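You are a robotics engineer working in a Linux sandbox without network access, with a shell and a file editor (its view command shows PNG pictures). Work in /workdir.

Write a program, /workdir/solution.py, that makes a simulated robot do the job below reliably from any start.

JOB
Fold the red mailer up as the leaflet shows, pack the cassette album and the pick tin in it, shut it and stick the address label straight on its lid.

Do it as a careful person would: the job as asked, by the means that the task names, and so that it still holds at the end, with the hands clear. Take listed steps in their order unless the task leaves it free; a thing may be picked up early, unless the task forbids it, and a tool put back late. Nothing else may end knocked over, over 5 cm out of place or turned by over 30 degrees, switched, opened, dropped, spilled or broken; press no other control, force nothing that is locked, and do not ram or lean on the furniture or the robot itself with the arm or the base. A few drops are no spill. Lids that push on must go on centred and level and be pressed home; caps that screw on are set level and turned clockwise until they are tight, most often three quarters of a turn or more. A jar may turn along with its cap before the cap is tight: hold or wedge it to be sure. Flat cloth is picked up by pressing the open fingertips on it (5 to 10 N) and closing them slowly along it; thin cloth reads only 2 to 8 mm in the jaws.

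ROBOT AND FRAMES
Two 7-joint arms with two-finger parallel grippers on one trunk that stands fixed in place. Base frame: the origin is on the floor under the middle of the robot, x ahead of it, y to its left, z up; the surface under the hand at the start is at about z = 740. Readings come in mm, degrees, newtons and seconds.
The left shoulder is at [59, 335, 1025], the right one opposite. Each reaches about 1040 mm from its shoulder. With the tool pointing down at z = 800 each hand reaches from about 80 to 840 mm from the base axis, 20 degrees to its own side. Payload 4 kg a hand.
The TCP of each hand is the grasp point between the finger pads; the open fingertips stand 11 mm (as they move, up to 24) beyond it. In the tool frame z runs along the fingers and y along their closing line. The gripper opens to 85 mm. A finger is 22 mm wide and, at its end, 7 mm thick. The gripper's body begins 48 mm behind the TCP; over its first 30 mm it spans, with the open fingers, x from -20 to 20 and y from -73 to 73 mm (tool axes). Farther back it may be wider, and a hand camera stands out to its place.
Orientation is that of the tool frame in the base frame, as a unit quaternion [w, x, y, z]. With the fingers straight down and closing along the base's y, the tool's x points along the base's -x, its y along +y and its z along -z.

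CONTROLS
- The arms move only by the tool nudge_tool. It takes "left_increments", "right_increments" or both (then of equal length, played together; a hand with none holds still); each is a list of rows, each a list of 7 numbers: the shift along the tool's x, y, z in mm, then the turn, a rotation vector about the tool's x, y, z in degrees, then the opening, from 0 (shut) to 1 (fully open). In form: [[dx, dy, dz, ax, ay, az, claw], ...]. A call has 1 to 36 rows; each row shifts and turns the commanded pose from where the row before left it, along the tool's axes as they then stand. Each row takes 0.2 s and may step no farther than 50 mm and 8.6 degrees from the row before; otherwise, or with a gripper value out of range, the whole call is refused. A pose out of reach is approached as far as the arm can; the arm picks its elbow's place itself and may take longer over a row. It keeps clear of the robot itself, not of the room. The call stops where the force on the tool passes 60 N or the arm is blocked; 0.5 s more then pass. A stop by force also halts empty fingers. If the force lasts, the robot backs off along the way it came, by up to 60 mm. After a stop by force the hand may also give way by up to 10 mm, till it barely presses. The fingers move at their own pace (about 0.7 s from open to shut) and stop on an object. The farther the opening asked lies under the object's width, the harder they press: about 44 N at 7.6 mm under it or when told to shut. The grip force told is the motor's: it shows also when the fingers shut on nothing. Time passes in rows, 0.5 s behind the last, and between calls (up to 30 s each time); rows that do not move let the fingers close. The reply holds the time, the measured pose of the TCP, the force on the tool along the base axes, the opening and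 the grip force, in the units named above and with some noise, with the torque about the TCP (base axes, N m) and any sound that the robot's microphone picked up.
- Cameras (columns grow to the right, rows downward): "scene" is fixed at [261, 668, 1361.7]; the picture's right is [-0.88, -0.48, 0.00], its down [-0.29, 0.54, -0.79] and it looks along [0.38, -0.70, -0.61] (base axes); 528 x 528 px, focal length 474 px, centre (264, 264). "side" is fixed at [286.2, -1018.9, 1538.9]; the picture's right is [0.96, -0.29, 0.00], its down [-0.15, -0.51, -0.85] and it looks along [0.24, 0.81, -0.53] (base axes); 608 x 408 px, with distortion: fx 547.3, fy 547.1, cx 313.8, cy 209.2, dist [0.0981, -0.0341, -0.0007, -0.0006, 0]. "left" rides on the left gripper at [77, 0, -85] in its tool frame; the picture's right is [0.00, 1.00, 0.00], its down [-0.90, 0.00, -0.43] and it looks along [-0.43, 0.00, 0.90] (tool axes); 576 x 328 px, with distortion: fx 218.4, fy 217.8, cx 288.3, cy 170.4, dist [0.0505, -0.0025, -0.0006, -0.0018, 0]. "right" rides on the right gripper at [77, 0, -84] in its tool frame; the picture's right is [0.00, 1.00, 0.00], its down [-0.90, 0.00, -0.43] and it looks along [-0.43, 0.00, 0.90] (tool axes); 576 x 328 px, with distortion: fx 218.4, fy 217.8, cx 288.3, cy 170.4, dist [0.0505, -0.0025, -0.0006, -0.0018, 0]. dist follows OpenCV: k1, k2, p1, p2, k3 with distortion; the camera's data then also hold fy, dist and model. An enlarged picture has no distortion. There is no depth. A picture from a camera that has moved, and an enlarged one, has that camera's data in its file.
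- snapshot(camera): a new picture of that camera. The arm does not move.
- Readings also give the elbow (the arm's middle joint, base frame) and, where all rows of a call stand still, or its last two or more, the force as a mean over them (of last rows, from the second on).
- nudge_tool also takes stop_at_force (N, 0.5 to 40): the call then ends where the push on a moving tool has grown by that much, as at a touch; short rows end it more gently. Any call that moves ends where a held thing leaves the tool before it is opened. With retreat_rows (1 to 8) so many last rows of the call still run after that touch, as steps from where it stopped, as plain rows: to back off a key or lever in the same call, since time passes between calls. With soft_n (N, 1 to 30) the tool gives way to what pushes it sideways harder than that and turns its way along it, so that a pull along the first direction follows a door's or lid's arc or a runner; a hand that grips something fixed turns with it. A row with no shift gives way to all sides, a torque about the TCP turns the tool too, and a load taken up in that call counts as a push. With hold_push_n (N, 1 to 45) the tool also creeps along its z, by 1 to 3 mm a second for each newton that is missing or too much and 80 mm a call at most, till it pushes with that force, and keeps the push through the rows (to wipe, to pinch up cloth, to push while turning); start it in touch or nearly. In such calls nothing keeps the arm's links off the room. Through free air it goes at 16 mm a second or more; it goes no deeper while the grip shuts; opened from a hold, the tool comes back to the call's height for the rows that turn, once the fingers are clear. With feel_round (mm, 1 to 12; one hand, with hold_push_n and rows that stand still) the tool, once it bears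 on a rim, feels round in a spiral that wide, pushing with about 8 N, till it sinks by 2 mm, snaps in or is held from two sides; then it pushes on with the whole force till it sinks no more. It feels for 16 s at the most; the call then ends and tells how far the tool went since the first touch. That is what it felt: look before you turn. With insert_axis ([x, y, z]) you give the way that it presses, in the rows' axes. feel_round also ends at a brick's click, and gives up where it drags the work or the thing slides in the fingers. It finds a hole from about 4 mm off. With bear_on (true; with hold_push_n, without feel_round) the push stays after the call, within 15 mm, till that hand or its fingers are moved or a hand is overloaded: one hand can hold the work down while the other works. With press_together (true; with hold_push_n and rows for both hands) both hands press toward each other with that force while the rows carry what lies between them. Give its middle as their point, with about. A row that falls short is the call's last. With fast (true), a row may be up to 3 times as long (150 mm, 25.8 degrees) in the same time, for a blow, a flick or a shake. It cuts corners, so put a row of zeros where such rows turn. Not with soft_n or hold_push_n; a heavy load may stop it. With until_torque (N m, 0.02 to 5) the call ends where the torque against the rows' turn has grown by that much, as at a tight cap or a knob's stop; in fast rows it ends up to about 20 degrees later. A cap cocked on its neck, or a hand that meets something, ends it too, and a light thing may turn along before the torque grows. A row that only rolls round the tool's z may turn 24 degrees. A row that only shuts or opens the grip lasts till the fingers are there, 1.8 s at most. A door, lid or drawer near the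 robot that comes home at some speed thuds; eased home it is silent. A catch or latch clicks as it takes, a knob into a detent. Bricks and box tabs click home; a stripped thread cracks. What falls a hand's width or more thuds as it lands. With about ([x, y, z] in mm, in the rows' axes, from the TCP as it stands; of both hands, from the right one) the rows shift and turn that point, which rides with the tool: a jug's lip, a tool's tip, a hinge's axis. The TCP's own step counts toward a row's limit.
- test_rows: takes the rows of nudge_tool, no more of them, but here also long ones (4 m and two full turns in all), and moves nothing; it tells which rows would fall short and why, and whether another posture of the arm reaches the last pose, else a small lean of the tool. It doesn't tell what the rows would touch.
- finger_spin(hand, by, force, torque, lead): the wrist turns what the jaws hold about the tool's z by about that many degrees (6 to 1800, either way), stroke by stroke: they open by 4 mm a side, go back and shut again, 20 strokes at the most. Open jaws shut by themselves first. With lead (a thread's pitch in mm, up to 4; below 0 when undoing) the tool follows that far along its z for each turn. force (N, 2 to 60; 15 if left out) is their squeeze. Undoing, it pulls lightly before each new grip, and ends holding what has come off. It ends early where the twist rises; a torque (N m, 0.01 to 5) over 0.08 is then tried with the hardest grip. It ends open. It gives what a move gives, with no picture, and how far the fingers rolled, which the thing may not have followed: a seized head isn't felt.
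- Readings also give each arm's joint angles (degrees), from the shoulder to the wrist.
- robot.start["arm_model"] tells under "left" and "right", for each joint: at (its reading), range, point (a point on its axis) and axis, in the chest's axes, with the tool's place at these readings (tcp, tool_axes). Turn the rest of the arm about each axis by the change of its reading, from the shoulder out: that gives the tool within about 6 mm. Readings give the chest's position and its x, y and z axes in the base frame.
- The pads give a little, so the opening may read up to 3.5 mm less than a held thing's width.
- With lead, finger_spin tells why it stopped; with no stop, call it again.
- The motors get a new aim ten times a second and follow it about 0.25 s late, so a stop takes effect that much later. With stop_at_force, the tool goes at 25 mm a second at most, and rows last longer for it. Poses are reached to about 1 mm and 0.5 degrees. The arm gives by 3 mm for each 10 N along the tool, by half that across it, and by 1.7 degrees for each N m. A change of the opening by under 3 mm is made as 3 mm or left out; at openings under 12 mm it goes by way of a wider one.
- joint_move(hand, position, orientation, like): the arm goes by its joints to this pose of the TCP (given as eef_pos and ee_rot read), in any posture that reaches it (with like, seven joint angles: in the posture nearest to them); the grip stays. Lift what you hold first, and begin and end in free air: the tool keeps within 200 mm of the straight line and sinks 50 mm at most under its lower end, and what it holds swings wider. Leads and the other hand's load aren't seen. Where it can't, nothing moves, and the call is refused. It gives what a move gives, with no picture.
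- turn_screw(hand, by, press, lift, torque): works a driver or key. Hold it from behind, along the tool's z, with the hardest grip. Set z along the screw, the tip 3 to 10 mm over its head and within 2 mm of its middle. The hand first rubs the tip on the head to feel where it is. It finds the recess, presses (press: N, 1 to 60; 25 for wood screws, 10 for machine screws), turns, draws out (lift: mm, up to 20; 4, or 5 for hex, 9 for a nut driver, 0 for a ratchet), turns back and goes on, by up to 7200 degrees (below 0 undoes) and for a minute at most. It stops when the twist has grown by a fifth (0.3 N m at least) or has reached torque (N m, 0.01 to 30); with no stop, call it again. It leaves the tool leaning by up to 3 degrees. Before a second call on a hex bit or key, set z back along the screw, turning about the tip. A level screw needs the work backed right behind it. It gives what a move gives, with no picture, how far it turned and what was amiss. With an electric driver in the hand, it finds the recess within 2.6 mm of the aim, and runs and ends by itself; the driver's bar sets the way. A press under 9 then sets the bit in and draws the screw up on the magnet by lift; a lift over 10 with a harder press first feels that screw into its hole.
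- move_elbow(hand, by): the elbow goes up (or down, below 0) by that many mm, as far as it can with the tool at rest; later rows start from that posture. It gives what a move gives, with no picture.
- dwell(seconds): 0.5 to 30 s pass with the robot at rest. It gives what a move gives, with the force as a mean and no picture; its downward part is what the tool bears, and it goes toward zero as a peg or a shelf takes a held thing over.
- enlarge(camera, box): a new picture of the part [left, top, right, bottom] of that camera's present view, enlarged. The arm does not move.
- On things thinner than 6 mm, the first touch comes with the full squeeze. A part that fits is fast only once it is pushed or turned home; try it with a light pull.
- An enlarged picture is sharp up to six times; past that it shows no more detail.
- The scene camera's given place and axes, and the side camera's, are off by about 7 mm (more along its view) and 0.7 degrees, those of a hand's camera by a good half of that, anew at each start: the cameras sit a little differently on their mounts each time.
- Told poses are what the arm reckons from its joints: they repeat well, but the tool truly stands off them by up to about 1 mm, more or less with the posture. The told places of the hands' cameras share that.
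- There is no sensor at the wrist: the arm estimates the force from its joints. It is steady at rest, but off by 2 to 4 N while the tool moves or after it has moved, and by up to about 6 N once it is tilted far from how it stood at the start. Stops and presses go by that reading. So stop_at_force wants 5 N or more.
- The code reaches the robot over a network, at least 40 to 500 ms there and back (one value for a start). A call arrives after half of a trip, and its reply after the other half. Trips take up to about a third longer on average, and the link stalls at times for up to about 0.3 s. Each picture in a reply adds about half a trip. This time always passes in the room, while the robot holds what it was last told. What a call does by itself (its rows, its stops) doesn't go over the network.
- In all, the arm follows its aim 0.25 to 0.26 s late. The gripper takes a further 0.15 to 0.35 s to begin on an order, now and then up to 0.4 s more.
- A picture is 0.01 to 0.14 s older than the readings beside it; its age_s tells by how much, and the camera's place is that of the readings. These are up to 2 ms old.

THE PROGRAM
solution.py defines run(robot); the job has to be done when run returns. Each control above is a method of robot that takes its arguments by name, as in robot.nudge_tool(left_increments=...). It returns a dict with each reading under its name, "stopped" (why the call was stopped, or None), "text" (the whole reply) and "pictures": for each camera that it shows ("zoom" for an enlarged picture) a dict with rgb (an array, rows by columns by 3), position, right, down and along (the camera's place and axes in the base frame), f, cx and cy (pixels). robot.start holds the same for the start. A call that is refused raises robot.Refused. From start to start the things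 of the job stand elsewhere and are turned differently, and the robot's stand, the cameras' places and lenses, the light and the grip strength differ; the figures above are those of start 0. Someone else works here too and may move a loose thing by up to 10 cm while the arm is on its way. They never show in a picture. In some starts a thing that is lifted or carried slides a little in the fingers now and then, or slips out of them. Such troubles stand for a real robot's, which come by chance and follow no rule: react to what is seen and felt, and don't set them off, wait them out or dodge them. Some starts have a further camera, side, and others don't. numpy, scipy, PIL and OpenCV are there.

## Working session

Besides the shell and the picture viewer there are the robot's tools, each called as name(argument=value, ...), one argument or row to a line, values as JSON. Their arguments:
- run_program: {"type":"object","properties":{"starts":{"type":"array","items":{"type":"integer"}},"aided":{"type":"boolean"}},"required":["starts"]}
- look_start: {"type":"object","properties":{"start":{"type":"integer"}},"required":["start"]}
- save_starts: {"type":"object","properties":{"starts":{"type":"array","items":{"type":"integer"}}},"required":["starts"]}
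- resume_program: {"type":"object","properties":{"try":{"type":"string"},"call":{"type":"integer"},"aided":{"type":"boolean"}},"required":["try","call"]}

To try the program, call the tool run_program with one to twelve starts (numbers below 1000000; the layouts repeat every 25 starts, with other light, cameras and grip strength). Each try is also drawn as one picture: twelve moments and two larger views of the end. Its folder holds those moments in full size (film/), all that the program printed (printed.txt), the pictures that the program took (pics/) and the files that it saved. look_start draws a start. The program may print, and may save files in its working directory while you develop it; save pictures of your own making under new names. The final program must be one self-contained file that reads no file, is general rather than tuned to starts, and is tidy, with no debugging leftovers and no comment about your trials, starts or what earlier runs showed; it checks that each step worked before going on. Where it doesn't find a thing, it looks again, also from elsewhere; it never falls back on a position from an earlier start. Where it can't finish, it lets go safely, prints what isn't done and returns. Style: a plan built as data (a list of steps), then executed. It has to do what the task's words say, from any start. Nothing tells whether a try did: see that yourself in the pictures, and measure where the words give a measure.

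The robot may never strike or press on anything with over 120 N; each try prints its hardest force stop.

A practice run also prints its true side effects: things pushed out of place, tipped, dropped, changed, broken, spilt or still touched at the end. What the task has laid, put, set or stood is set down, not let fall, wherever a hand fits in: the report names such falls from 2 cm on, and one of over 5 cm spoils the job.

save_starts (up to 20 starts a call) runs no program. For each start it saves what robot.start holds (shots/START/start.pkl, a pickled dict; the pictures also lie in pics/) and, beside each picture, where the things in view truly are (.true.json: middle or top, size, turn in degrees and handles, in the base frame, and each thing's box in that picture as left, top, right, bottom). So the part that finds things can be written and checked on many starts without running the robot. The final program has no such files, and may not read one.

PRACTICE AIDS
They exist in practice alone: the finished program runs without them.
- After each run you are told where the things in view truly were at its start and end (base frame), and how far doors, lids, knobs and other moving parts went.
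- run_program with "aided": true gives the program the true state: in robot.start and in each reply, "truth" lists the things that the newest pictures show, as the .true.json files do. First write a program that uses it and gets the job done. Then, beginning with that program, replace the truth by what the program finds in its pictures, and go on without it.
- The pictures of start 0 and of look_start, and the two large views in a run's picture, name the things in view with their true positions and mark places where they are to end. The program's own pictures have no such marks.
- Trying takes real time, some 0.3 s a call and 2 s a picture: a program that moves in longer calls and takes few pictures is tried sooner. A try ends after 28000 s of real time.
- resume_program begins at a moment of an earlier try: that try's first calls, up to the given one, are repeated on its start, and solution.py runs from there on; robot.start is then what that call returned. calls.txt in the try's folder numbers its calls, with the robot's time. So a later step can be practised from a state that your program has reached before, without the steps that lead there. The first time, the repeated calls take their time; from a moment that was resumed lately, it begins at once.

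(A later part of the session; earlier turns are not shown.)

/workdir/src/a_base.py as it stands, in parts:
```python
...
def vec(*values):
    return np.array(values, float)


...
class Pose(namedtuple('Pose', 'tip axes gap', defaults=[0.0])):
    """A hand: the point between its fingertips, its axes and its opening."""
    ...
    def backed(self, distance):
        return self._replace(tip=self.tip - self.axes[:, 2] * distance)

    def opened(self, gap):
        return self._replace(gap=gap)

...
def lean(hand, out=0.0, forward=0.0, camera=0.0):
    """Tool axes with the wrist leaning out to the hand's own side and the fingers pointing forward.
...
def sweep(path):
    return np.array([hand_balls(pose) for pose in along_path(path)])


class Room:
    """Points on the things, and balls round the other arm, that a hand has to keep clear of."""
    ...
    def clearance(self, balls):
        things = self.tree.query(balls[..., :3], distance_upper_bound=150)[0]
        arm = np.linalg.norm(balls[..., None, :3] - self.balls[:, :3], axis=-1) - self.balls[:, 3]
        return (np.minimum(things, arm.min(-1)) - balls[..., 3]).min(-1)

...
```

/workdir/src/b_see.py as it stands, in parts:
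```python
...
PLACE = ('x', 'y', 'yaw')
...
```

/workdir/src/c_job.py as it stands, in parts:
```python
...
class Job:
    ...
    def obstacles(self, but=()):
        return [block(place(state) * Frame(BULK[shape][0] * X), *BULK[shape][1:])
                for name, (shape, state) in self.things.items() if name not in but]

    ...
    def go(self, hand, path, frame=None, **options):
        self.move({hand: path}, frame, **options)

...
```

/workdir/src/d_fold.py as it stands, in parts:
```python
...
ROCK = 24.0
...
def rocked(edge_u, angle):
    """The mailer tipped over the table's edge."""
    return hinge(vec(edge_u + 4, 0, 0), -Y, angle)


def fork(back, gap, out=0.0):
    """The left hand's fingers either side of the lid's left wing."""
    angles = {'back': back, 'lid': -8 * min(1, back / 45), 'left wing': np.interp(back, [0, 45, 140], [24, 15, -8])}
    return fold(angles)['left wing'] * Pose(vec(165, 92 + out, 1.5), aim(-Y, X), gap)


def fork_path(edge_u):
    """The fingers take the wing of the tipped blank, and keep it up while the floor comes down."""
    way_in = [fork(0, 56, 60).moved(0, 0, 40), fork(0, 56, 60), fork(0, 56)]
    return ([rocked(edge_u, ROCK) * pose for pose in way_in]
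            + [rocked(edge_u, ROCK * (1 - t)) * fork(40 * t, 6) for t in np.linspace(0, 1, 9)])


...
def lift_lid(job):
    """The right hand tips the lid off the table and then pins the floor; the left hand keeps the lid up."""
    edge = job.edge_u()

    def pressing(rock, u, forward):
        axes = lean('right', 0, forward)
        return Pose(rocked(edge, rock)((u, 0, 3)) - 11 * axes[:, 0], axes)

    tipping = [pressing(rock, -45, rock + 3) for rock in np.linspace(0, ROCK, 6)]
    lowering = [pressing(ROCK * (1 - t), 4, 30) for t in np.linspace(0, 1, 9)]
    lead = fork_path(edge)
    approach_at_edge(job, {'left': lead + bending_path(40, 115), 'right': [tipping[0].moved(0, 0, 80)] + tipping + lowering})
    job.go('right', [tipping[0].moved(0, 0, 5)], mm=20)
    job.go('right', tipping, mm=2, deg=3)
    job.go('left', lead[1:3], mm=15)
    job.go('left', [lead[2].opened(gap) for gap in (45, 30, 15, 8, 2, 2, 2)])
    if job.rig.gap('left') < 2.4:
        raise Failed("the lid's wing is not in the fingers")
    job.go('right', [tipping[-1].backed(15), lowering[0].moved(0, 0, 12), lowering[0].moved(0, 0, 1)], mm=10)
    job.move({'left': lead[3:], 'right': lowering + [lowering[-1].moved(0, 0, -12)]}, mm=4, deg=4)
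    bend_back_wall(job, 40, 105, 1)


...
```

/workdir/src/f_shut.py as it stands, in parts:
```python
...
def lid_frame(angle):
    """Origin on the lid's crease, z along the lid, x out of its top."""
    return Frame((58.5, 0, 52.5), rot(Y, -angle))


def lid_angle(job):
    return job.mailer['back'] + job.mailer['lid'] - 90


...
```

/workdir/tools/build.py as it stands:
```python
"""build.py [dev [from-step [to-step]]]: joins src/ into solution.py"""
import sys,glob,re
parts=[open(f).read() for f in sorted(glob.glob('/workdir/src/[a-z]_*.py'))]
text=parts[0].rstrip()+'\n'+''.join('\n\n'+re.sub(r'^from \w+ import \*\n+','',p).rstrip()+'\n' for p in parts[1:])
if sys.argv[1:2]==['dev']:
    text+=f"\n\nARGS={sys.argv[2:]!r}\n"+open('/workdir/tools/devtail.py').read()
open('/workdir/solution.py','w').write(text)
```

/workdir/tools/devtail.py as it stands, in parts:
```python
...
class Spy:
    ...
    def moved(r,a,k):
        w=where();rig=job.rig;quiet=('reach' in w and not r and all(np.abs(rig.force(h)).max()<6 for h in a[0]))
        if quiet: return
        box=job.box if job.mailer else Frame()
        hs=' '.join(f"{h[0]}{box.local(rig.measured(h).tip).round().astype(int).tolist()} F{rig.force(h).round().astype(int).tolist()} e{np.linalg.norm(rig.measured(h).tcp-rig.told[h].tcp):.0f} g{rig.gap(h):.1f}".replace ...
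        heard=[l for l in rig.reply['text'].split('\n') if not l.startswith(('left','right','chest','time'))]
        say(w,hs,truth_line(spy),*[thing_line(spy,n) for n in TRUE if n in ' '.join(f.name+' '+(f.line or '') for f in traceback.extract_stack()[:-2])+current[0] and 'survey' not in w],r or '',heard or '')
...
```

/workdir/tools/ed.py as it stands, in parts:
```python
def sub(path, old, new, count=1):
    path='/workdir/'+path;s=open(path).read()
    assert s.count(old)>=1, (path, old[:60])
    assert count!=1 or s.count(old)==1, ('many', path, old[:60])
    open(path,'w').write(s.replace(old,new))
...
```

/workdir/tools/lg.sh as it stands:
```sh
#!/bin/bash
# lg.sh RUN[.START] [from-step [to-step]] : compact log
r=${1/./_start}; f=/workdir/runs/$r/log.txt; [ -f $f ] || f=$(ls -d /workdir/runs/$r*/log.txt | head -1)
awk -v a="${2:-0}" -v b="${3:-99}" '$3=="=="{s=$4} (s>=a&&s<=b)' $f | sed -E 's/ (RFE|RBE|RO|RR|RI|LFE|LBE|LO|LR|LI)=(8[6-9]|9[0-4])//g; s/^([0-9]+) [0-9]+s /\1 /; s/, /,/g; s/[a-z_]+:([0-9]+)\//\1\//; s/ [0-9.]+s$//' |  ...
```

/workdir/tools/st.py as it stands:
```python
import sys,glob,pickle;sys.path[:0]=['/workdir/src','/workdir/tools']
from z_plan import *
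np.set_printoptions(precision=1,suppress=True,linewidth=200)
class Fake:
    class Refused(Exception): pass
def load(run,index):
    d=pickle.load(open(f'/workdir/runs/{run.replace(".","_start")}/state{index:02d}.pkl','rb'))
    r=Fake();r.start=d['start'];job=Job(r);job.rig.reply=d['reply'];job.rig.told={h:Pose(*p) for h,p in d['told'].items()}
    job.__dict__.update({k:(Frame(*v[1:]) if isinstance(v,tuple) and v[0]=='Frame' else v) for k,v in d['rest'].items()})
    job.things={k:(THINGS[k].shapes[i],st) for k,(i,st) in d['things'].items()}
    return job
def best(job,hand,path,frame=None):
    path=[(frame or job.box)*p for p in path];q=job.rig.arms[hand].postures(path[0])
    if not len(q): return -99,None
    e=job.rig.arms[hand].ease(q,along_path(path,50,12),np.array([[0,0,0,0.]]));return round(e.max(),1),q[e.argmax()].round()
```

```bash
cd /workdir && W=200 tools/lg.sh 080.4 9 11; W=200 tools/lg.sh 080.4 3 5; ls runs/080_start0 runs/080_start0/film runs/080_start0/pics | head -80
```

```text
171 == 9 hold the right wall
173 swing right [-52,32,-84,91,31,86,145] 
175 1314/hold_wall:1306 r[-10,-86,25] F[-1,2,0] e0 g29.6 T(471,-73,-2) BW=84 LW=12  
176 1314/hold_wall:1307 r[-10,-87,25] F[-3,-1,9] e5 g9.7 T(471,-72,-2) BW=84 LW=12  
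177 change_hands:1316 l[53,74,11] F[-2,1,5] e1 g30.0 T(472,-72,-2) LW=12  
178 change_hands:1318 l[54,182,94] F[-2,-1,1] e1 g30.0 T(472,-72,-2) FW=88 BW=84 L=7 LW=12  
182   FIT16 change_hands:1319 MAILER x=472.7(+0.7) y=-71.1(+0.9) yaw=-2.3(-0.3) FW=88.7(+0.5) BW=83.9(-0.2) L=6.9(+0.1) m=0.93 n=524
183 == 10 fold the left ears in
185 fold_ears:1220 l[-110,120,30] F[0,0,1] e1 g0.0 T(473,-71,-2) FW=88 BW=84 LFE=-16  
186 fold_ears:1221 l[-33,58,19] F[0,0,2] e0 g0.0 T(473,-71,-2) FW=88 LFE=162  
188 fold_ears:1223 l[-39,115,19] F[0,-1,1] e0 g0.0 T(473,-71,-2) LFE=96  
189 fold_ears:1220 l[95,165,30] F[-2,1,1] e1 g0.0 T(473,-71,-2) FW=88 BW=84  
190 fold_ears:1221 l[35,58,20] F[-4,-1,1] e1 g0.0 T(473,-71,-3) BW=84 LFE=96 LBE=161 LW=12  
192 fold_ears:1223 l[40,115,19] F[-1,0,1] e1 g0.0 T(473,-71,-3) LFE=96 LBE=96 LW=12  
193 fold_ears:1225 l[19,170,81] F[-1,0,1] e1 g0.0 T(473,-71,-3) FW=88 BW=84 LW=12  
197   FIT17 fold_ears:1226 MAILER x=473.1(+0.1) y=-70.1(-0.1) yaw=-2.4(-0.4) FW=89.3(+1.1).0(-3.9).9(-0.7) m=0.94 n=527
198 == 11 fold and lock the left wall
200 swing left [-14,13,6,102,140,-76,22] 
202 fold_side:1280 l[-21,209,-41] F[-1,1,0] e0 g40.1 T(473,-70,-2) FW=88 BW=84  
203 fold_side:1281 l[-10,111,69] F[-1,2,2] e0 g40.1 T(473,-70,-2) LFE=96 LBE=96 LW=12 LO=85 LR=7 LI=6  
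204 fold_side:1282 l[-10,76,26] F[-1,2,6] e3 g26.4 T(473,-70,-2) LW=12 LI=52  
205 fold_side:1283 l[-10,73,8] F[0,0,4] e2 g33.6 T(473,-70,-2) FW=88 LI=60  
206 fold_side:1285 l[-10,84,6] F[0,-1,0] e1 g9.1 T(473,-70,-2) LR=71 LI=109  
207 fold_side:1286 l[-11,80,71] F[0,0,0] e1 g24.3 T(473,-70,-2) LW=12 LR=74 LI=105  
208 fold_side:1289 l[-10,81,70] F[-1,-1,0] e1 g0.0 T(473,-70,-2) LW=12 LR=74 LI=105  
209 fold_side:1290 l[-10,80,53] F[-8,3,26] e13 g0.0 T(473,-70,-2) LW=12  ['heard: click,click']
210 fold_side:1291 l[-11,82,57] F[0,0,0] e1 g0.0 T(473,-70,-2) LW=12  
211 fold_side:1294 l[-10,82,104] F[0,0,-1] e1 g0.0 T(473,-70,-2) FW=88 LW=12  
215   FIT18 fold_side:1296 MAILER x=473.8(+0.8) y=-71.3(-1.3) yaw=-2.3(-0.3) FW=88.7(+0.5) BW=84.4(+0.3) L=6.8(-0.0).8(+1.4) m=0.95 n=451
87 == 3 lift the lid off the table
89 swing left [-26,27,4,111,117,-87,-104] 
93   FIT10 lift_lid:1167 MAILER x=492.3(-1.7) y=-71.8(+0.2) yaw=1.0(-0.0) m=0.90 n=448
94 lift_lid:1168 r[-34,0,8] F[-1,2,0] e0 g0.0 T(494,-72,1) FW=88 LFE=-16 RFE=-16  
95 lift_lid:1169 r[-33,0,-6] F[0,2,1] e0 g0.0 T(489,-72,1 z5 t26) FW=88 LFE=-16 RFE=-16  
96 lift_lid:1170 l[147,90,79] F[-1,-1,2] e1 g55.7 T(489,-72,1 z5 t25) FW=88 LFE=-16 RFE=-16  
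97 lift_lid:1171 l[147,91,78] F[-2,-2,1] e0 g3.2 T(475,-71,-3 z-2 t24) FW=88 BW=-3 LFE=-16 LW=22 RFE=-16  
98 lift_lid:1174 r[11,0,15] F[-1,2,3] e1 g0.0 T(474,-70,-3 z-1 t22) FW=88 LFE=-16 LW=22 RFE=-16  
99 lift_lid:1175 l[141,92,70] F[-1,0,0] e1 g6.5 r[14,0,8] F[-7,-3,26] e11 g0.0 T(475,-70,-4 z0 t3) FW=88 BW=20 L=9 LFE=-16 LW=22 RFE=-16  
100 1176/bend_back_wall:1149 l[36,96,114] F[0,9,6] e6 g8.4 T(475,-70,-4) FW=88 BW=70 L=26 LW=33  
102 1176/bend_back_wall:1151 l[111,170,101] F[-1,-1,1] e1 g45.2 T(475,-70,-4) FW=88 BW=38 L=11 LFE=-16 LW=16 RFE=-16  
106   FIT11 lift_lid:1176 MAILER x=475.7(+0.7) y=-69.7(+0.3) yaw=-3.8(+0.2) FW=87.8(+0.1) BW=40.7(+3.2) L=8.0(-3.3) LW=15.5(-0.8) m=0.91 n=515
107 == 4 raise the back wall
109 raise_back_wall:1183 l[136,91,76] F[-2,0,2] e1 g6.1 T(475,-70,-4) FW=88 BW=34 L=11 LFE=-16 LW=16 RFE=-16  
110 1184/bend_back_wall:1149 l[15,94,107] F[8,-1,7] e6 g9.1 T(474,-70,-2) FW=88 BW=97 L=13 LFE=-16 LW=13  
112 1184/bend_back_wall:1151 l[103,170,105] F[-2,-1,3] e1 g44.8 T(475,-70,-2) FW=88 BW=51 L=6 LFE=-16 LW=12 RFE=-16  
116   FIT12 raise_back_wall:1184 MAILER x=476.2(+1.2) y=-69.6(+0.4) yaw=-1.5(+0.5) FW=87.4(-0.3) BW=52.9(+2.1) L=4.7(-1.2) LW=12.9(+1.2) m=0.89 n=507
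117 == 5 hold the back wall
119 clamp_back_wall:1193 l[61,72,19] F[-1,0,2] e1 g60.4 T(475,-70,-2) FW=88 BW=51 L=6 LFE=-16 LW=12  
120 clamp_back_wall:1194 l[55,73,17] F[3,1,20] e13 g2.9 T(475,-70,-2) FW=88 BW=84 L=7 LFE=-16 LW=12  
121 clamp_back_wall:1198 r[30,0,12] F[1,0,-1] e0 g0.0 T(475,-70,-2) FW=88 BW=84 L=7 LFE=-16 LW=12  
122 clamp_back_wall:1199 r[-19,-42,127] F[0,3,-1] e1 g0.0 T(475,-70,-2) FW=88 BW=84 L=7 LFE=-16 LW=12  
126 swing right [-68,56,-98,98,16,68,109] 
128   FIT13 clamp_back_wall:1201 MAILER x=474.8(+0.8) y=-70.4(+0.6) yaw=-1.9(+0.1) FW=85.6(-2.1) BW=85.8(+1.4) L=5.3(-1.5) m=0.90 n=505
runs/080_start0:
calls.txt
film
film.png
log.txt
pics
printed.txt
shots.pkl
solution.py
state01.pkl
state02.pkl
state03.pkl
state04.pkl
state05.pkl
state06.pkl
state07.pkl
state08.pkl
state09.pkl
state10.pkl
state11.pkl

runs/080_start0/film:
00_0s.png
01_20s.png
02_45s.png
03_79s.png
04_106s.png
05_137s.png
06_202s.png
07_264s.png
08_352s.png
09_447s.png
10_557s.png
11_671s.png

runs/080_start0/pics:
000_left.json
000_left.png
000_right.json
000_right.png
000_scene.json
000_scene.png
000_side.json
000_side.png
002_scene.json
002_scene.png
003_right.json
003_right.png
004_left.json
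004_left.png
005_side.json
005_side.png
010_left.json
010_left.png
013_left.json
013_left.png
015_left.json
015_left.png
022_right.json
022_right.png
025_right.json
025_right.png
027_right.json
027_right.png
032_left.json
032_left.png
037_left.json
037_left.png
040_left.json
040_left.png
042_left.json
042_left.png
045_right.json
045_right.png
047_right.json
047_right.png
051_left.json
051_left.png
053_right.json
053_right.png
```

```bash
cd /workdir && cat tools/ed.py && python3 - <<'E'
import sys; sys.path.insert(0,'tools'); from ed import *
p='src/d_fold.py'
sub(p,'''    way_in = [fork(0, 56, 60).moved(0, 0, 40), fork(0, 56, 60), fork(0, 56)]
    return ([rocked(edge_u, ROCK) * pose for pose in way_in]
''','''    way_in = [fork(0, 56, 60).moved(0, 0, 40), fork(0, 56, 60), fork(0, 56)]
    return ([rocked(edge_u, ROCK) * pose for pose in way_in]
''')
sub(p,'''    job.go('left', [lead[2].opened(gap) for gap in (45, 30, 15, 8, 2, 2, 2)])
''','''    upper_first = [lead[2].opened(gap).moved(0, 0, -z) for gap, z in ((56, 12), (45, 12), (30, 12), (15, 12), (8, 12), (2, 12), (2, 12), (2, 12))]
    job.go('left', upper_first)
    job.go('left', [lead[2].opened(2)], mm=4)
''')
E
python3 tools/build.py dev from=080.1,080.4 to=4; W=200 tools/lg.sh 080.1 3 3 | head -30
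```

```text
def sub(path, old, new, count=1):
    path='/workdir/'+path;s=open(path).read()
    assert s.count(old)>=1, (path, old[:60])
    assert count!=1 or s.count(old)==1, ('many', path, old[:60])
    open(path,'w').write(s.replace(old,new))
def cut(path, start, end, new):
    path='/workdir/'+path;s=open(path).read()
    i=s.index(start);j=s.index(end,i+1) if end else len(s)
    open(path,'w').write(s[:i]+new+s[j:])
113 == 3 lift the lid off the table
115 swing left [-26,26,4,111,116,-86,-104] 
119   FIT11 lift_lid:1167 MAILER x=491.4(-1.6) y=-31.5(-0.5) yaw=1.3(+0.3) m=0.80 n=454
120 lift_lid:1168 r[-34,0,8] F[1,1,1] e0 g0.0 T(493,-31,1) FW=88 LFE=-13 RFE=-13  
121 lift_lid:1169 r[-34,0,-6] F[1,2,2] e1 g0.0 T(489,-31,1 z5 t25) FW=87 LFE=-13 RFE=-13  
122 lift_lid:1170 l[147,91,78] F[-3,-3,2] e0 g56.4 T(489,-31,1 z5 t25) FW=87 LFE=-13 RFE=-13  
123 lift_lid:1171 l[147,91,78] F[-3,-5,2] e0 g1.1 T(454,-25,-8 z-11 t25) FW=87 LFE=-13 RFE=-13  
123 FAILED the lid's wing is not in the fingers ['lift_lid:1173']
124 1082/let_go:973 l[147,91,77] F[-3,-5,2] e0 g13.2 T(454,-25,-8 z-11 t25) FW=87 LFE=-13 RFE=-13  
125 1082/feel:845 l[132,173,171] F[-3,-3,2] e1 g13.2 T(454,-25,-8 z-11 t25) FW=87 LFE=-13 RFE=-13  
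126 1082/let_go:973 r[-33,0,-7] F[0,1,2] e1 g11.9 T(452,-25,-8 z-13 t26) FW=87 LFE=-13 RFE=-13  
127 1082/feel:845 r[-74,0,133] F[1,2,0] e0 g11.9 T(449,-25,-9) FW=87 LFE=-13 RFE=-13  
129 swing left [-39,8,-23,106,-39,58,-137] 
133   FIT12 start_over:1083 MAILER x=449.4(+0.4) y=-25.4(-0.4) yaw=-9.2(-0.2) m=0.92 n=554
135 swing left [-56,39,-94,91,-148,-88,-28] 
139   FIT13 start_over:1083 MAILER x=448.3(-0.7) y=-24.4(+0.6) yaw=-9.3(-0.3) m=0.90 n=594
140 1083/drag_blank:1062 l[19,113,16] F[-1,-2,1] e1 g0.0 r[19,-113,16] F[2,0,0] e1 g0.0 T(449,-25,-9) LFE=-13 RFE=-13  
141 1083/drag_blank:1063 l[20,113,3] F[-5,0,16] e7 g0.0 r[20,-113,1] F[1,0,13] e6 g0.0 T(449,-25,-9 z0 t2) LFE=-13 RFE=-13  
142 1083/drag_blank:1066 l[43,114,2] F[-8,0,12] e7 g0.0 r[80,-107,3] F[-5,1,13] e7 g0.0 T(487,-32,0) LFE=-13 RFE=-13  
143 1083/drag_blank:1068 l[20,113,16] F[-2,-1,-1] e0 g0.0 r[19,-113,16] F[0,3,0] e1 g0.0 T(488,-32,0) LFE=-13 RFE=-13  
144 1083/drag_blank:1069 l[20,126,104] F[-2,-2,-1] e1 g0.0 r[20,-127,103] F[1,2,-2] e0 g0.0 T(488,-32,0) FW=87 LFE=-13 RFE=-13  
148   FIT14 start_over:1083 MAILER x=487.6(-0.4) y=-32.1(-0.1) yaw=-0.3(-0.3) m=0.98 n=688
150 swing left [-28,27,1,110,118,-87,-104] 
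154   FIT15 lift_lid:1167 MAILER x=486.6(-1.4) y=-31.9(+0.1) yaw=-0.2(-0.2) m=0.80 n=445
155 lift_lid:1168 r[-34,0,9] F[2,0,0] e0 g0.0 T(488,-32,0) FW=87 LFE=-13 RFE=-13  
156 lift_lid:1169 r[-33,0,-9] F[1,2,1] e0 g0.0 T(485,-32,0 z3 t25) FW=87 LFE=-13 RFE=-13  
157 lift_lid:1170 l[147,90,75] F[-4,-1,2] e1 g56.4 T(485,-32,0 z3 t25) FW=87 LFE=-13 RFE=-13  
158 lift_lid:1171 l[147,91,76] F[-3,-1,1] e0 g0.8 T(451,-26,-10 z-13 t25) FW=87 LFE=-13 RFE=-13  
158 FAILED the lid's wing is not in the fingers ['lift_lid:1173']
159 1082/let_go:973 l[147,90,76] F[-3,-1,1] e0 g12.7 T(451,-26,-10 z-13 t25) FW=87 LFE=-13 RFE=-13  
```

resume_program(
  try="080_start1",
  call=113,
  aided=true,
)

```text
start 1: the program ran to its end; ended at 395 s after 32 calls; force stops 0; side effects: order box is still touched; picture: runs/081_start1/film.png
truly, at the start (base frame, mm): red mailer middle [635.0, 69.0, 741.0], turned -92.0 degrees; cassette album middle [701.0, 368.0, 774.0], turned -107.0 degrees; red mailer inside top [639.0, 69.0, 743.0], turned -92.0 degrees; pick tin middle [584.0, 322.0, 750.0], turned -82.0 degrees; address label middle [583.0, -342.0, 816.0], turned -68.0 degrees; red mailer left front ear middle [561.0, 180.0, 741.0], turned to -0.0 degrees (shut 90.0, open 0.0); red mailer right front ear middle [552.0, -36.0, 741.0], turned to -0.0 degrees (shut 90.0, open 0.0); red mailer left inner wall middle [641.0, 240.0, 741.0], turned to 0.0 degrees (shut 90.0, open 0.0); red mailer left wall top middle [640.0, 212.0, 741.0], turned to 0.0 degrees (shut 90.0, open 0.0); red mailer left outer wall middle [639.0, 183.0, 741.0], turned to -0.0 degrees (shut 90.0, open 0.0); red mailer right inner wall middle [628.0, -102.0, 741.0], turned to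 0.0 degrees (shut 90.0, open 0.0); red mailer right wall top middle [629.0, -74.0, 741.0], turned to 0.0 degrees (shut 90.0, open 0.0); red mailer right outer wall middle [630.0, -45.0, 741.0], turned to -0.0 degrees (shut 90.0, open 0.0); red mailer front wall middle [556.0, 72.0, 741.0], turned to 0.0 degrees (shut 90.0, open 0.0); label feeder middle [632.0, -323.0, 777.0], turned -68.0 degrees; red mailer left back ear middle [717.0, 174.0, 741.0], turned to 0.0 degrees (shut 90.0, open 0.0)
truly, at the end (base frame, mm): red mailer middle [496.0, -29.0, 741.0], turned -89.0 degrees; cassette album middle [701.0, 368.0, 774.0], turned -107.0 degrees; red mailer inside top [500.0, -28.0, 743.0], turned -89.0 degrees; pick tin middle [584.0, 322.0, 750.0], turned -82.0 degrees; address label middle [583.0, -342.0, 816.0], turned -68.0 degrees; red mailer front wall middle [441.0, -29.0, 767.0], turned to 87.2 degrees (shut 90.0, open 0.0); red mailer back wall middle [564.0, -27.0, 763.0], turned to 56.3 degrees (shut 90.0, open 0.0); red mailer right outer wall middle [498.0, -143.0, 742.0], turned to 0.9 degrees (shut 90.0, open 0.0); red mailer left outer wall middle [494.0, 85.0, 742.0], turned to 0.0 degrees (shut 90.0, open 0.0); red mailer right front ear middle [438.0, -137.0, 765.0], turned to -12.7 degrees (shut 90.0, open 0.0); red mailer left front ear middle [434.0, 78.0, 765.0], turned to -12.7 degrees (shut 90.0, open 0.0); red mailer lid middle [607.0, -27.0, 828.0], turned to 0.3 degrees (shut 90.0, open 0.0); red mailer right back ear middle [565.0, -136.0, 762.0], turned to 0.0 degrees (shut 90.0, open 0.0); red mailer left back ear middle [562.0, 81.0, 762.0], turned to 0.0 degrees (shut 90.0, open 0.0); red mailer right wall top middle [499.0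, -171.0, 742.0], turned to 0.1 degrees (shut 90.0, open 0.0); red mailer left wall top middle [494.0, 114.0, 742.0], turned to 0.1 degrees (shut 90.0, open 0.0)
truly, parts that move: red mailer left front ear turns from 90 (shut) to 0 (open) degrees: -0 at the start, -27.9 to -0 on the way, -12.7 at the end; red mailer right front ear turns from 90 (shut) to 0 (open) degrees: -0 at the start, -27.9 to -0 on the way, -12.7 at the end; red mailer left inner wall turns from 90 (shut) to 0 (open) degrees: 0 at the start, 0 to 0 on the way, -0 at the end; red mailer left wall top turns from 90 (shut) to 0 (open) degrees: 0 at the start, 0 to 0.1 on the way, 0.1 at the end; red mailer left outer wall turns from 90 (shut) to 0 (open) degrees: -0 at the start, -0 to -0 on the way, 0 at the end; red mailer right inner wall turns from 90 (shut) to 0 (open) degrees: 0 at the start, 0 to 0 on the way, -0 at the end; red mailer right wall top turns from 90 (shut) to 0 (open) degrees: 0 at the start, 0 to 0.1 on the way, 0.1 at the end; red mailer right outer wall turns from 90 (shut) to 0 (open) degrees: -0 at the start, -0 to 1 on the way, 0.9 at the end
all done 395s real 136s
```

```bash
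cd /workdir && W=200 tools/lg.sh 081.1 3 4
```

```text
114 == 3 lift the lid off the table
116 swing left [-26,26,3,111,116,-86,-104] 
120   FIT0 lift_lid:1167 MAILER x=492.0(-1.0) y=-32.0(+0.0) yaw=1.7(-0.3) m=0.80 n=449
121 lift_lid:1168 r[-34,1,9] F[1,1,-1] e1 g0.0 T(493,-32,2) FW=88 LFE=-13 RFE=-13  
122 lift_lid:1169 r[-33,0,-7] F[0,2,3] e1 g0.0 T(490,-32,1 z6 t27) FW=87 LFE=-13 RFE=-13  
123 lift_lid:1170 l[147,91,78] F[-3,-2,3] e0 g55.9 T(490,-32,1 z6 t26) FW=87 LFE=-13 RFE=-13  
124 lift_lid:1172 l[146,90,67] F[-3,-6,3] e1 g3.5 T(490,-32,1 z5 t22) FW=87 BW=-3 L=4 LFE=-13 LW=23 RFE=-13  
125 lift_lid:1173 l[147,91,78] F[-4,-3,1] e1 g2.7 T(493,-29,1 z7 t25) FW=87 LFE=-13 LW=24 RFE=-13  
126 lift_lid:1176 r[12,-1,15] F[1,0,2] e1 g0.0 T(494,-30,1 z7 t25) FW=87 LFE=-13 LW=24 RFE=-13  
127 lift_lid:1177 l[141,91,70] F[0,-1,0] e1 g5.9 r[14,0,10] F[-5,-4,26] e14 g0.0 T(495,-29,1 z3 t8) FW=87 BW=21 L=7 LFE=-13 LW=17 RFE=-13  
128 1178/bend_back_wall:1149 l[34,91,111] F[-1,-4,4] e1 g6.8 T(496,-29,1) FW=87 BW=99 L=4 LFE=-13 LW=5 RFE=-13  
130 1178/bend_back_wall:1151 l[112,169,100] F[-2,-2,3] e1 g44.8 T(496,-29,1) FW=87 BW=51 LFE=-13 LW=10 RFE=-13  
134   FIT1 lift_lid:1178 MAILER x=496.6(+0.6) y=-28.2(+0.8) yaw=1.2(+0.2) FW=87.0(-0.2) BW=52.3(+1.1) L=-0.2(-0.5) LW=10.0(+0.1) m=0.97 n=500
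135 == 4 raise the back wall
137 raise_back_wall:1185 l[120,92,91] F[-3,-1,3] e0 g5.7 T(496,-29,1) FW=87 BW=52 LFE=-13 LW=10 RFE=-13  
138 1186/bend_back_wall:1149 l[10,92,103] F[-1,-2,6] e0 g7.6 T(496,-29,1) FW=87 BW=110 L=3 LFE=-13 LW=7  
140 1186/bend_back_wall:1151 l[102,170,104] F[-4,-4,3] e0 g45.6 T(496,-29,1) FW=87 BW=56 LFE=-13 LW=9 RFE=-13  
144   FIT2 raise_back_wall:1186 MAILER x=497.0(+1.0) y=-28.0(+1.0) yaw=1.1(+0.1) FW=86.3(-0.9) BW=57.7(+1.4) L=-0.5(-0.8) LW=8.8(+0.2) m=0.97 n=503
145 END all done T(496,-29,1) FW=87 BW=56 LFE=-13 RFE=-13 cassette[701,368,774] y-17 t0 tin[584,322,750] y8 t0 label[583,-342,816] y22 t0
```

```bash
cd /workdir && cat > /tmp/t1.py <<'E'
import sys;sys.path.insert(0,'/workdir/tools')
from st import *
def lg(angle,out,z,v=32,gap=70,back=0): return lid_frame(angle)*Pose(vec(0,-v,z),lean('right',out,0,90),gap).backed(back)
for run in ('080.3','080.5','080.6','080.23','080.4','080.9'):
    j=load(run,17);a=lid_angle(j);print(run,{k:round(j.mailer[k]) for k in PLACE},'lid',round(a),'edge',j.edge.round(), 'label',{k:round(v) for k,v in j.things['label'][1].items()})
    room=Room(j.obstacles())
    for dx in (0,-12):
      j.mailer['x']+=dx
      row=[]
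      for out in (68,76,84,92,100):
        z=96-(out-68)/4
        path=[lg(a,out,z,back=130),lg(a,out,z)]+[lg(t,out,z,gap=0) for t in np.linspace(a,0,5)]
        row.append((out,best(j,'right',path)[0],round(float(room.clearance(sweep([j.box*p for p in path])).min()))))
      print('  ',dx,row)
E
python3 /tmp/t1.py
```

```text
080.3 {'x': 613, 'y': -10, 'yaw': 0} lid -41 edge [  0. 530.] label {'z': 2, 'x': 656, 'y': -331, 'yaw': 12}
   0 [(68, -99, 52), (76, -99, 31), (84, np.float64(9.8), 9), (92, np.float64(24.7), -16), (100, np.float64(26.5), -47)]
   -12 [(68, -99, 53), (76, -99, 31), (84, np.float64(20.6), 9), (92, np.float64(26.3), -17), (100, np.float64(27.9), -46)]
080.5 {'x': 612, 'y': -41, 'yaw': 0} lid -40 edge [ -0. 529.] label {'z': 2, 'x': 743, 'y': -375, 'yaw': -19}
   0 [(68, -99, 64), (76, -99, 39), (84, -99, 19), (92, np.float64(21.4), -12), (100, np.float64(23.9), -22)]
   -12 [(68, -99, 64), (76, -99, 42), (84, np.float64(11.7), 19), (92, np.float64(24.3), -12), (100, np.float64(25.5), -10)]
080.6 {'x': 614, 'y': -79, 'yaw': 0} lid -38 edge [  0. 531.] label {'z': 1, 'x': 770, 'y': -359, 'yaw': -22}
   0 [(68, -99, 55), (76, -99, 31), (84, -99, 9), (92, np.float64(19.3), -7), (100, np.float64(21.9), 1)]
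   -12 [(68, -99, 53), (76, -99, 30), (84, np.float64(7.1), 10), (92, np.float64(22.1), 0), (100, np.float64(22.9), 8)]
080.23 {'x': 615, 'y': -11, 'yaw': 0} lid -40 edge [ -0. 530.] label {'z': 2, 'x': 618, 'y': -346, 'yaw': 24}
   0 [(68, -99, 70), (76, -99, 44), (84, np.float64(6.3), 13), (92, np.float64(23.8), -16), (100, np.float64(25.9), -46)]
   -12 [(68, -99, 64), (76, -99, 38), (84, np.float64(19.0), 10), (92, np.float64(26.0), -15), (100, np.float64(27.4), -46)]
080.4 {'x': 560, 'y': -10, 'yaw': 0} lid -40 edge [  0. 480.] label {'z': 1, 'x': 726, 'y': -303, 'yaw': -5}
   0 [(68, -99, 52), (76, np.float64(23.9), 29), (84, np.float64(30.0), 5), (92, np.float64(30.0), -8), (100, np.float64(30.0), 7)]
   -12 [(68, np.float64(8.6), 52), (76, np.float64(26.6), 28), (84, np.float64(30.0), 6), (92, np.float64(30.0), 0), (100, np.float64(30.0), 16)]
080.9 {'x': 563, 'y': -10, 'yaw': 0} lid -40 edge [  0. 480.] label {'z': 1, 'x': 718, 'y': -250, 'yaw': -14}
   0 [(68, -99, 40), (76, np.float64(21.9), 21), (84, np.float64(30.0), 3), (92, np.float64(30.0), -12), (100, np.float64(30.0), -10)]
   -12 [(68, -99, 39), (76, np.float64(25.8), 21), (84, np.float64(30.0), 3), (92, np.float64(30.0), -12), (100, np.float64(30.0), 0)]
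```

```bash
cd /workdir && W=220 tools/lg.sh 080.2 17 21; W=220 tools/lg.sh 080.9 20 21
```

```text
309 == 17 hold the lid upright
313   FIT35 hold_lid:1571 MAILER x=564.0(+2.0) y=-8.8(-0.8) yaw=-0.1(-0.1) BW=86.0(+2.0) L=-35.4(-1.5) m=0.87 n=527
315 UNSETTLED right 1575/<lambda>:1918
317 UNSETTLED right 1575/<lambda>:1918
318   FIT36 hold_lid:1575 MAILER x=565.4(+3.4) y=-5.8(+2.2) yaw=-0.1(-0.1) m=0.83 n=236
319 hold_lid:1576 r[119,-32,127] F[3,-2,0] e1 g72.1 T(562,-8,0) BW=84 L=-34 LW=6  
320 hold_lid:1577 r[119,-32,127] F[3,1,-2] e0 g14.0 T(562,-8,0) BW=84 L=-34 LW=6  
321 1578/grip:852 r[119,-32,127] F[2,1,-2] e0 g3.1 T(562,-8,0) BW=84 L=-34 LW=6  
322 hold_lid:1579 r[58,-32,149] F[4,0,1] e1 g3.1 T(561,-8,0) FW=87 BW=84 L=5 LW=6  
326   FIT37 hold_lid:1581 MAILER x=562.9(+1.9) y=-9.3(-1.3) yaw=0.0(+0.0) BW=85.3(+1.3) L=3.9(-1.3) m=0.94 n=463
327 == 18 fold the lid's left wing in
329 swing left [-19,25,14,115,109,-85,-39] 
331 1603/pinch_wing:1589 l[30,64,105] F[0,1,2] e1 g0.0 T(561,-10,1) BW=84 L=5 LW=127  
333 1603/pinch_wing:1591 l[25,125,115] F[0,-3,2] e0 g0.0 T(561,-9,0) L=5 LW=67  
334 1603/pinch_wing:1592 l[46,54,119] F[-1,0,3] e1 g34.3 T(561,-9,0) BW=84 L=5 LW=131  
335 1603/pinch_wing:1593 l[57,52,119] F[0,-4,2] e1 g6.6 T(562,-8,0) BW=84 L=6 LW=172  
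336 fold_left_wing:1604 r[59,-143,194] F[2,-1,-2] e1 g29.7 T(561,-8,0) FW=87 BW=84 L=5 LW=172  
337 == 19 fold the lid's right wing in
339 1608/pinch_wing:1589 r[30,-65,106] F[2,-2,-2] e2 g0.0 T(560,-6,-1) L=4 LW=172 RW=120  
341 1608/pinch_wing:1591 r[25,-125,116] F[3,0,-1] e1 g0.0 T(561,-9,0) L=5 LW=172 RW=63  
342 1608/pinch_wing:1592 r[46,-55,119] F[3,-4,-1] e1 g34.3 T(561,-8,0) L=5 LW=172 RW=129  
343 1608/pinch_wing:1593 r[57,-53,119] F[6,-2,0] e1 g6.3 T(561,-9,0) L=5 LW=172 RW=172  
345 fold_right_wing:1610 r[54,-52,119] F[3,-1,-1] e1 g14.0 T(561,-9,0) L=5 LW=172 RW=155  
346 fold_right_wing:1611 r[55,-100,132] F[5,0,-3] e0 g14.0 T(561,-10,1) BW=84 L=5 LW=172 RW=101  
347 fold_right_wing:1612 r[54,-170,151] F[4,0,-1] e1 g14.0 T(561,-9,1) BW=84 L=5 LW=172 RW=101  
349 swing right [-31,8,-13,107,139,-60,45] 
353   FIT38 fold_right_wing:1614 MAILER x=563.4(+2.4) y=-7.8(+1.2) yaw=0.2(-0.8) BW=85.5(+1.4) L=3.3(-1.4) RW=102.1(+1.4) m=0.90 n=457
354 == 20 tuck the flap in
356 swing right [-57,56,-110,93,40,90,131] 
358 tuck_flap:1630 r[87,0,178] F[1,1,-1] e0 g0.0 T(561,-9,1) FW=87 BW=84 L=5 LW=172 RW=101  
359 tuck_flap:1631 r[22,0,153] F[5,1,4] e6 g0.0 T(559,-8,-1) BW=84 L=5 TF=105 LW=172 RW=101  
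360 1634/swing:1627 l[27,50,110] F[1,-3,4] e1 g6.6 r[-21,1,123] F[0,1,3] e3 g0.0 T(563,-9,0) FW=87 BW=84 L=34 TF=109 LW=172 RW=101  
361 1634/swing:1627 l[12,50,99] F[3,-4,2] e1 g6.6 r[-37,0,100] F[0,2,1] e2 g0.0 T(565,-9,1) FW=87 L=50 TF=108 LW=172 RW=101  
362 1634/swing:1627 l[2,51,84] F[3,-4,3] e1 g6.3 r[-46,-1,72] F[-2,1,0] e1 g0.0 T(567,-8,3) FW=87 L=66 TF=106 LW=172 RW=101  
363 1634/swing:1627 l[-3,51,72] F[2,-2,4] e1 g6.3 r[-48,-1,51] F[0,1,1] e1 g0.0 T(568,-8,5) FW=87 L=77 TF=104 LW=172 RW=101  
364 tuck_flap:1641 r[-80,-30,109] F[2,1,-2] e1 g0.0 T(567,-8,4) FW=87 BW=84 L=77 TF=92 LW=172 RW=101  
365 tuck_flap:1642 r[-11,-9,102] F[2,0,-2] e1 g0.0 T(567,-8,4) FW=87 L=77 TF=92 LW=172 RW=101  
366 tuck_flap:1643 r[-20,-10,85] F[5,3,1] e1 g0.0 T(567,-8,4) FW=87 L=78 TF=91 LW=172 RW=101  
367 tuck_flap:1645 l[-18,99,74] F[-1,-5,3] e1 g12.2 T(560,18,6) L=78 TF=91 LW=128 RW=100  
368 tuck_flap:1646 r[-23,-10,77] F[3,-4,27] e18 g0.0 T(560,18,6) L=82 TF=91 LW=172 RW=100  
369 tuck_flap:1647 l[-34,200,104] F[0,-3,3] e0 g12.2 T(552,31,9) FW=87 BW=84 L=92 TF=85 RW=100  
370 == 21 press the lid shut
371 press_lid:1656 r[-27,-10,56] F[1,-1,2] e1 g0.0 T(552,31,9) FW=87 BW=84 L=95 TF=83 RW=100  
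373 press_lid:1658 r[-24,-10,73] F[2,1,-2] e1 g0.0 T(552,31,9) FW=87 BW=84 L=95 TF=83 RW=100  
374 press_lid:1659 r[0,-100,150] F[2,1,-2] e1 g0.0 T(552,31,9) LW=164 RW=100  
378   FIT39 press_lid:1661 MAILER x=554.0(+2.0) y=28.6(-2.4) yaw=9.4(+0.4) BW=86.4(+2.3) L=97.0(+1.8) m=0.86 n=376
357 == 20 tuck the flap in
359 tuck_flap:1630 r[87,0,179] F[-2,-2,0] e1 g0.0 T(561,-11,1) FW=87 BW=84 L=5 LW=172 RW=101  
360 tuck_flap:1631 r[23,-1,153] F[2,-3,6] e7 g0.0 T(558,-10,-2) BW=84 L=6 TF=104 LW=172 RW=101  
361 1634/swing:1627 l[28,53,110] F[0,-2,7] e1 g6.4 r[-20,0,124] F[0,-1,2] e3 g0.0 T(563,-10,1) FW=87 BW=84 L=34 TF=108 LW=172 RW=101  
362 1634/swing:1627 l[13,52,99] F[1,-1,8] e1 g6.4 r[-36,-1,99] F[-1,-3,1] e1 g0.0 T(564,-11,2) FW=87 L=50 TF=108 LW=172 RW=101  
363 1634/swing:1627 l[2,53,85] F[1,-2,7] e1 g6.4 r[-46,-1,72] F[-3,-2,2] e1 g0.0 T(566,-10,3) FW=87 L=65 TF=105 LW=172 RW=101  
364 1634/swing:1627 l[-3,53,73] F[1,-1,8] e1 g6.4 r[-48,-1,51] F[-3,-2,0] e1 g0.0 T(567,-10,4) FW=87 L=77 TF=104 LW=172 RW=101  
365 tuck_flap:1641 r[-79,-30,110] F[0,-2,-1] e1 g0.0 T(564,-10,3) FW=87 BW=84 L=77 TF=91 LW=172 RW=101  
366 tuck_flap:1642 r[-10,-10,103] F[0,-1,0] e1 g0.0 T(564,-10,3) FW=87 L=77 TF=91 LW=172 RW=101  
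367 tuck_flap:1643 r[-19,-9,86] F[2,-2,1] e2 g0.0 T(564,-10,3) FW=87 L=77 TF=91 LW=172 RW=101  
368 tuck_flap:1645 l[-17,101,75] F[-3,-3,7] e1 g11.9 T(562,-6,4) FW=87 L=79 TF=91 LW=103 RW=101  
369 tuck_flap:1646 r[-27,-10,60] F[0,-2,0] e1 g0.0 T(561,-6,3) FW=87 L=93 TF=85 LW=103 RW=101  
370 tuck_flap:1647 l[-35,200,104] F[-4,-3,6] e1 g11.9 T(561,-6,3) FW=87 BW=84 L=93 TF=84 LW=103 RW=101  
371 == 21 press the lid shut
372 press_lid:1656 r[-27,-10,55] F[-1,-3,1] e0 g0.0 T(561,-6,3) FW=87 BW=84 L=96 TF=82 LW=103 RW=101  
374 press_lid:1658 r[-24,-10,73] F[0,-1,-1] e0 g0.0 T(561,-6,3) FW=87 BW=84 L=96 TF=82 LW=103 RW=101  
375 press_lid:1659 r[0,-100,150] F[0,-2,-2] e0 g0.0 T(561,-6,3) L=96 RW=101  
379   FIT39 press_lid:1661 MAILER x=562.0(+1.0) y=-5.5(+0.5) yaw=3.5(+0.5) BW=86.0(+2.1) L=102.0(+6.0) m=0.98 n=372
```

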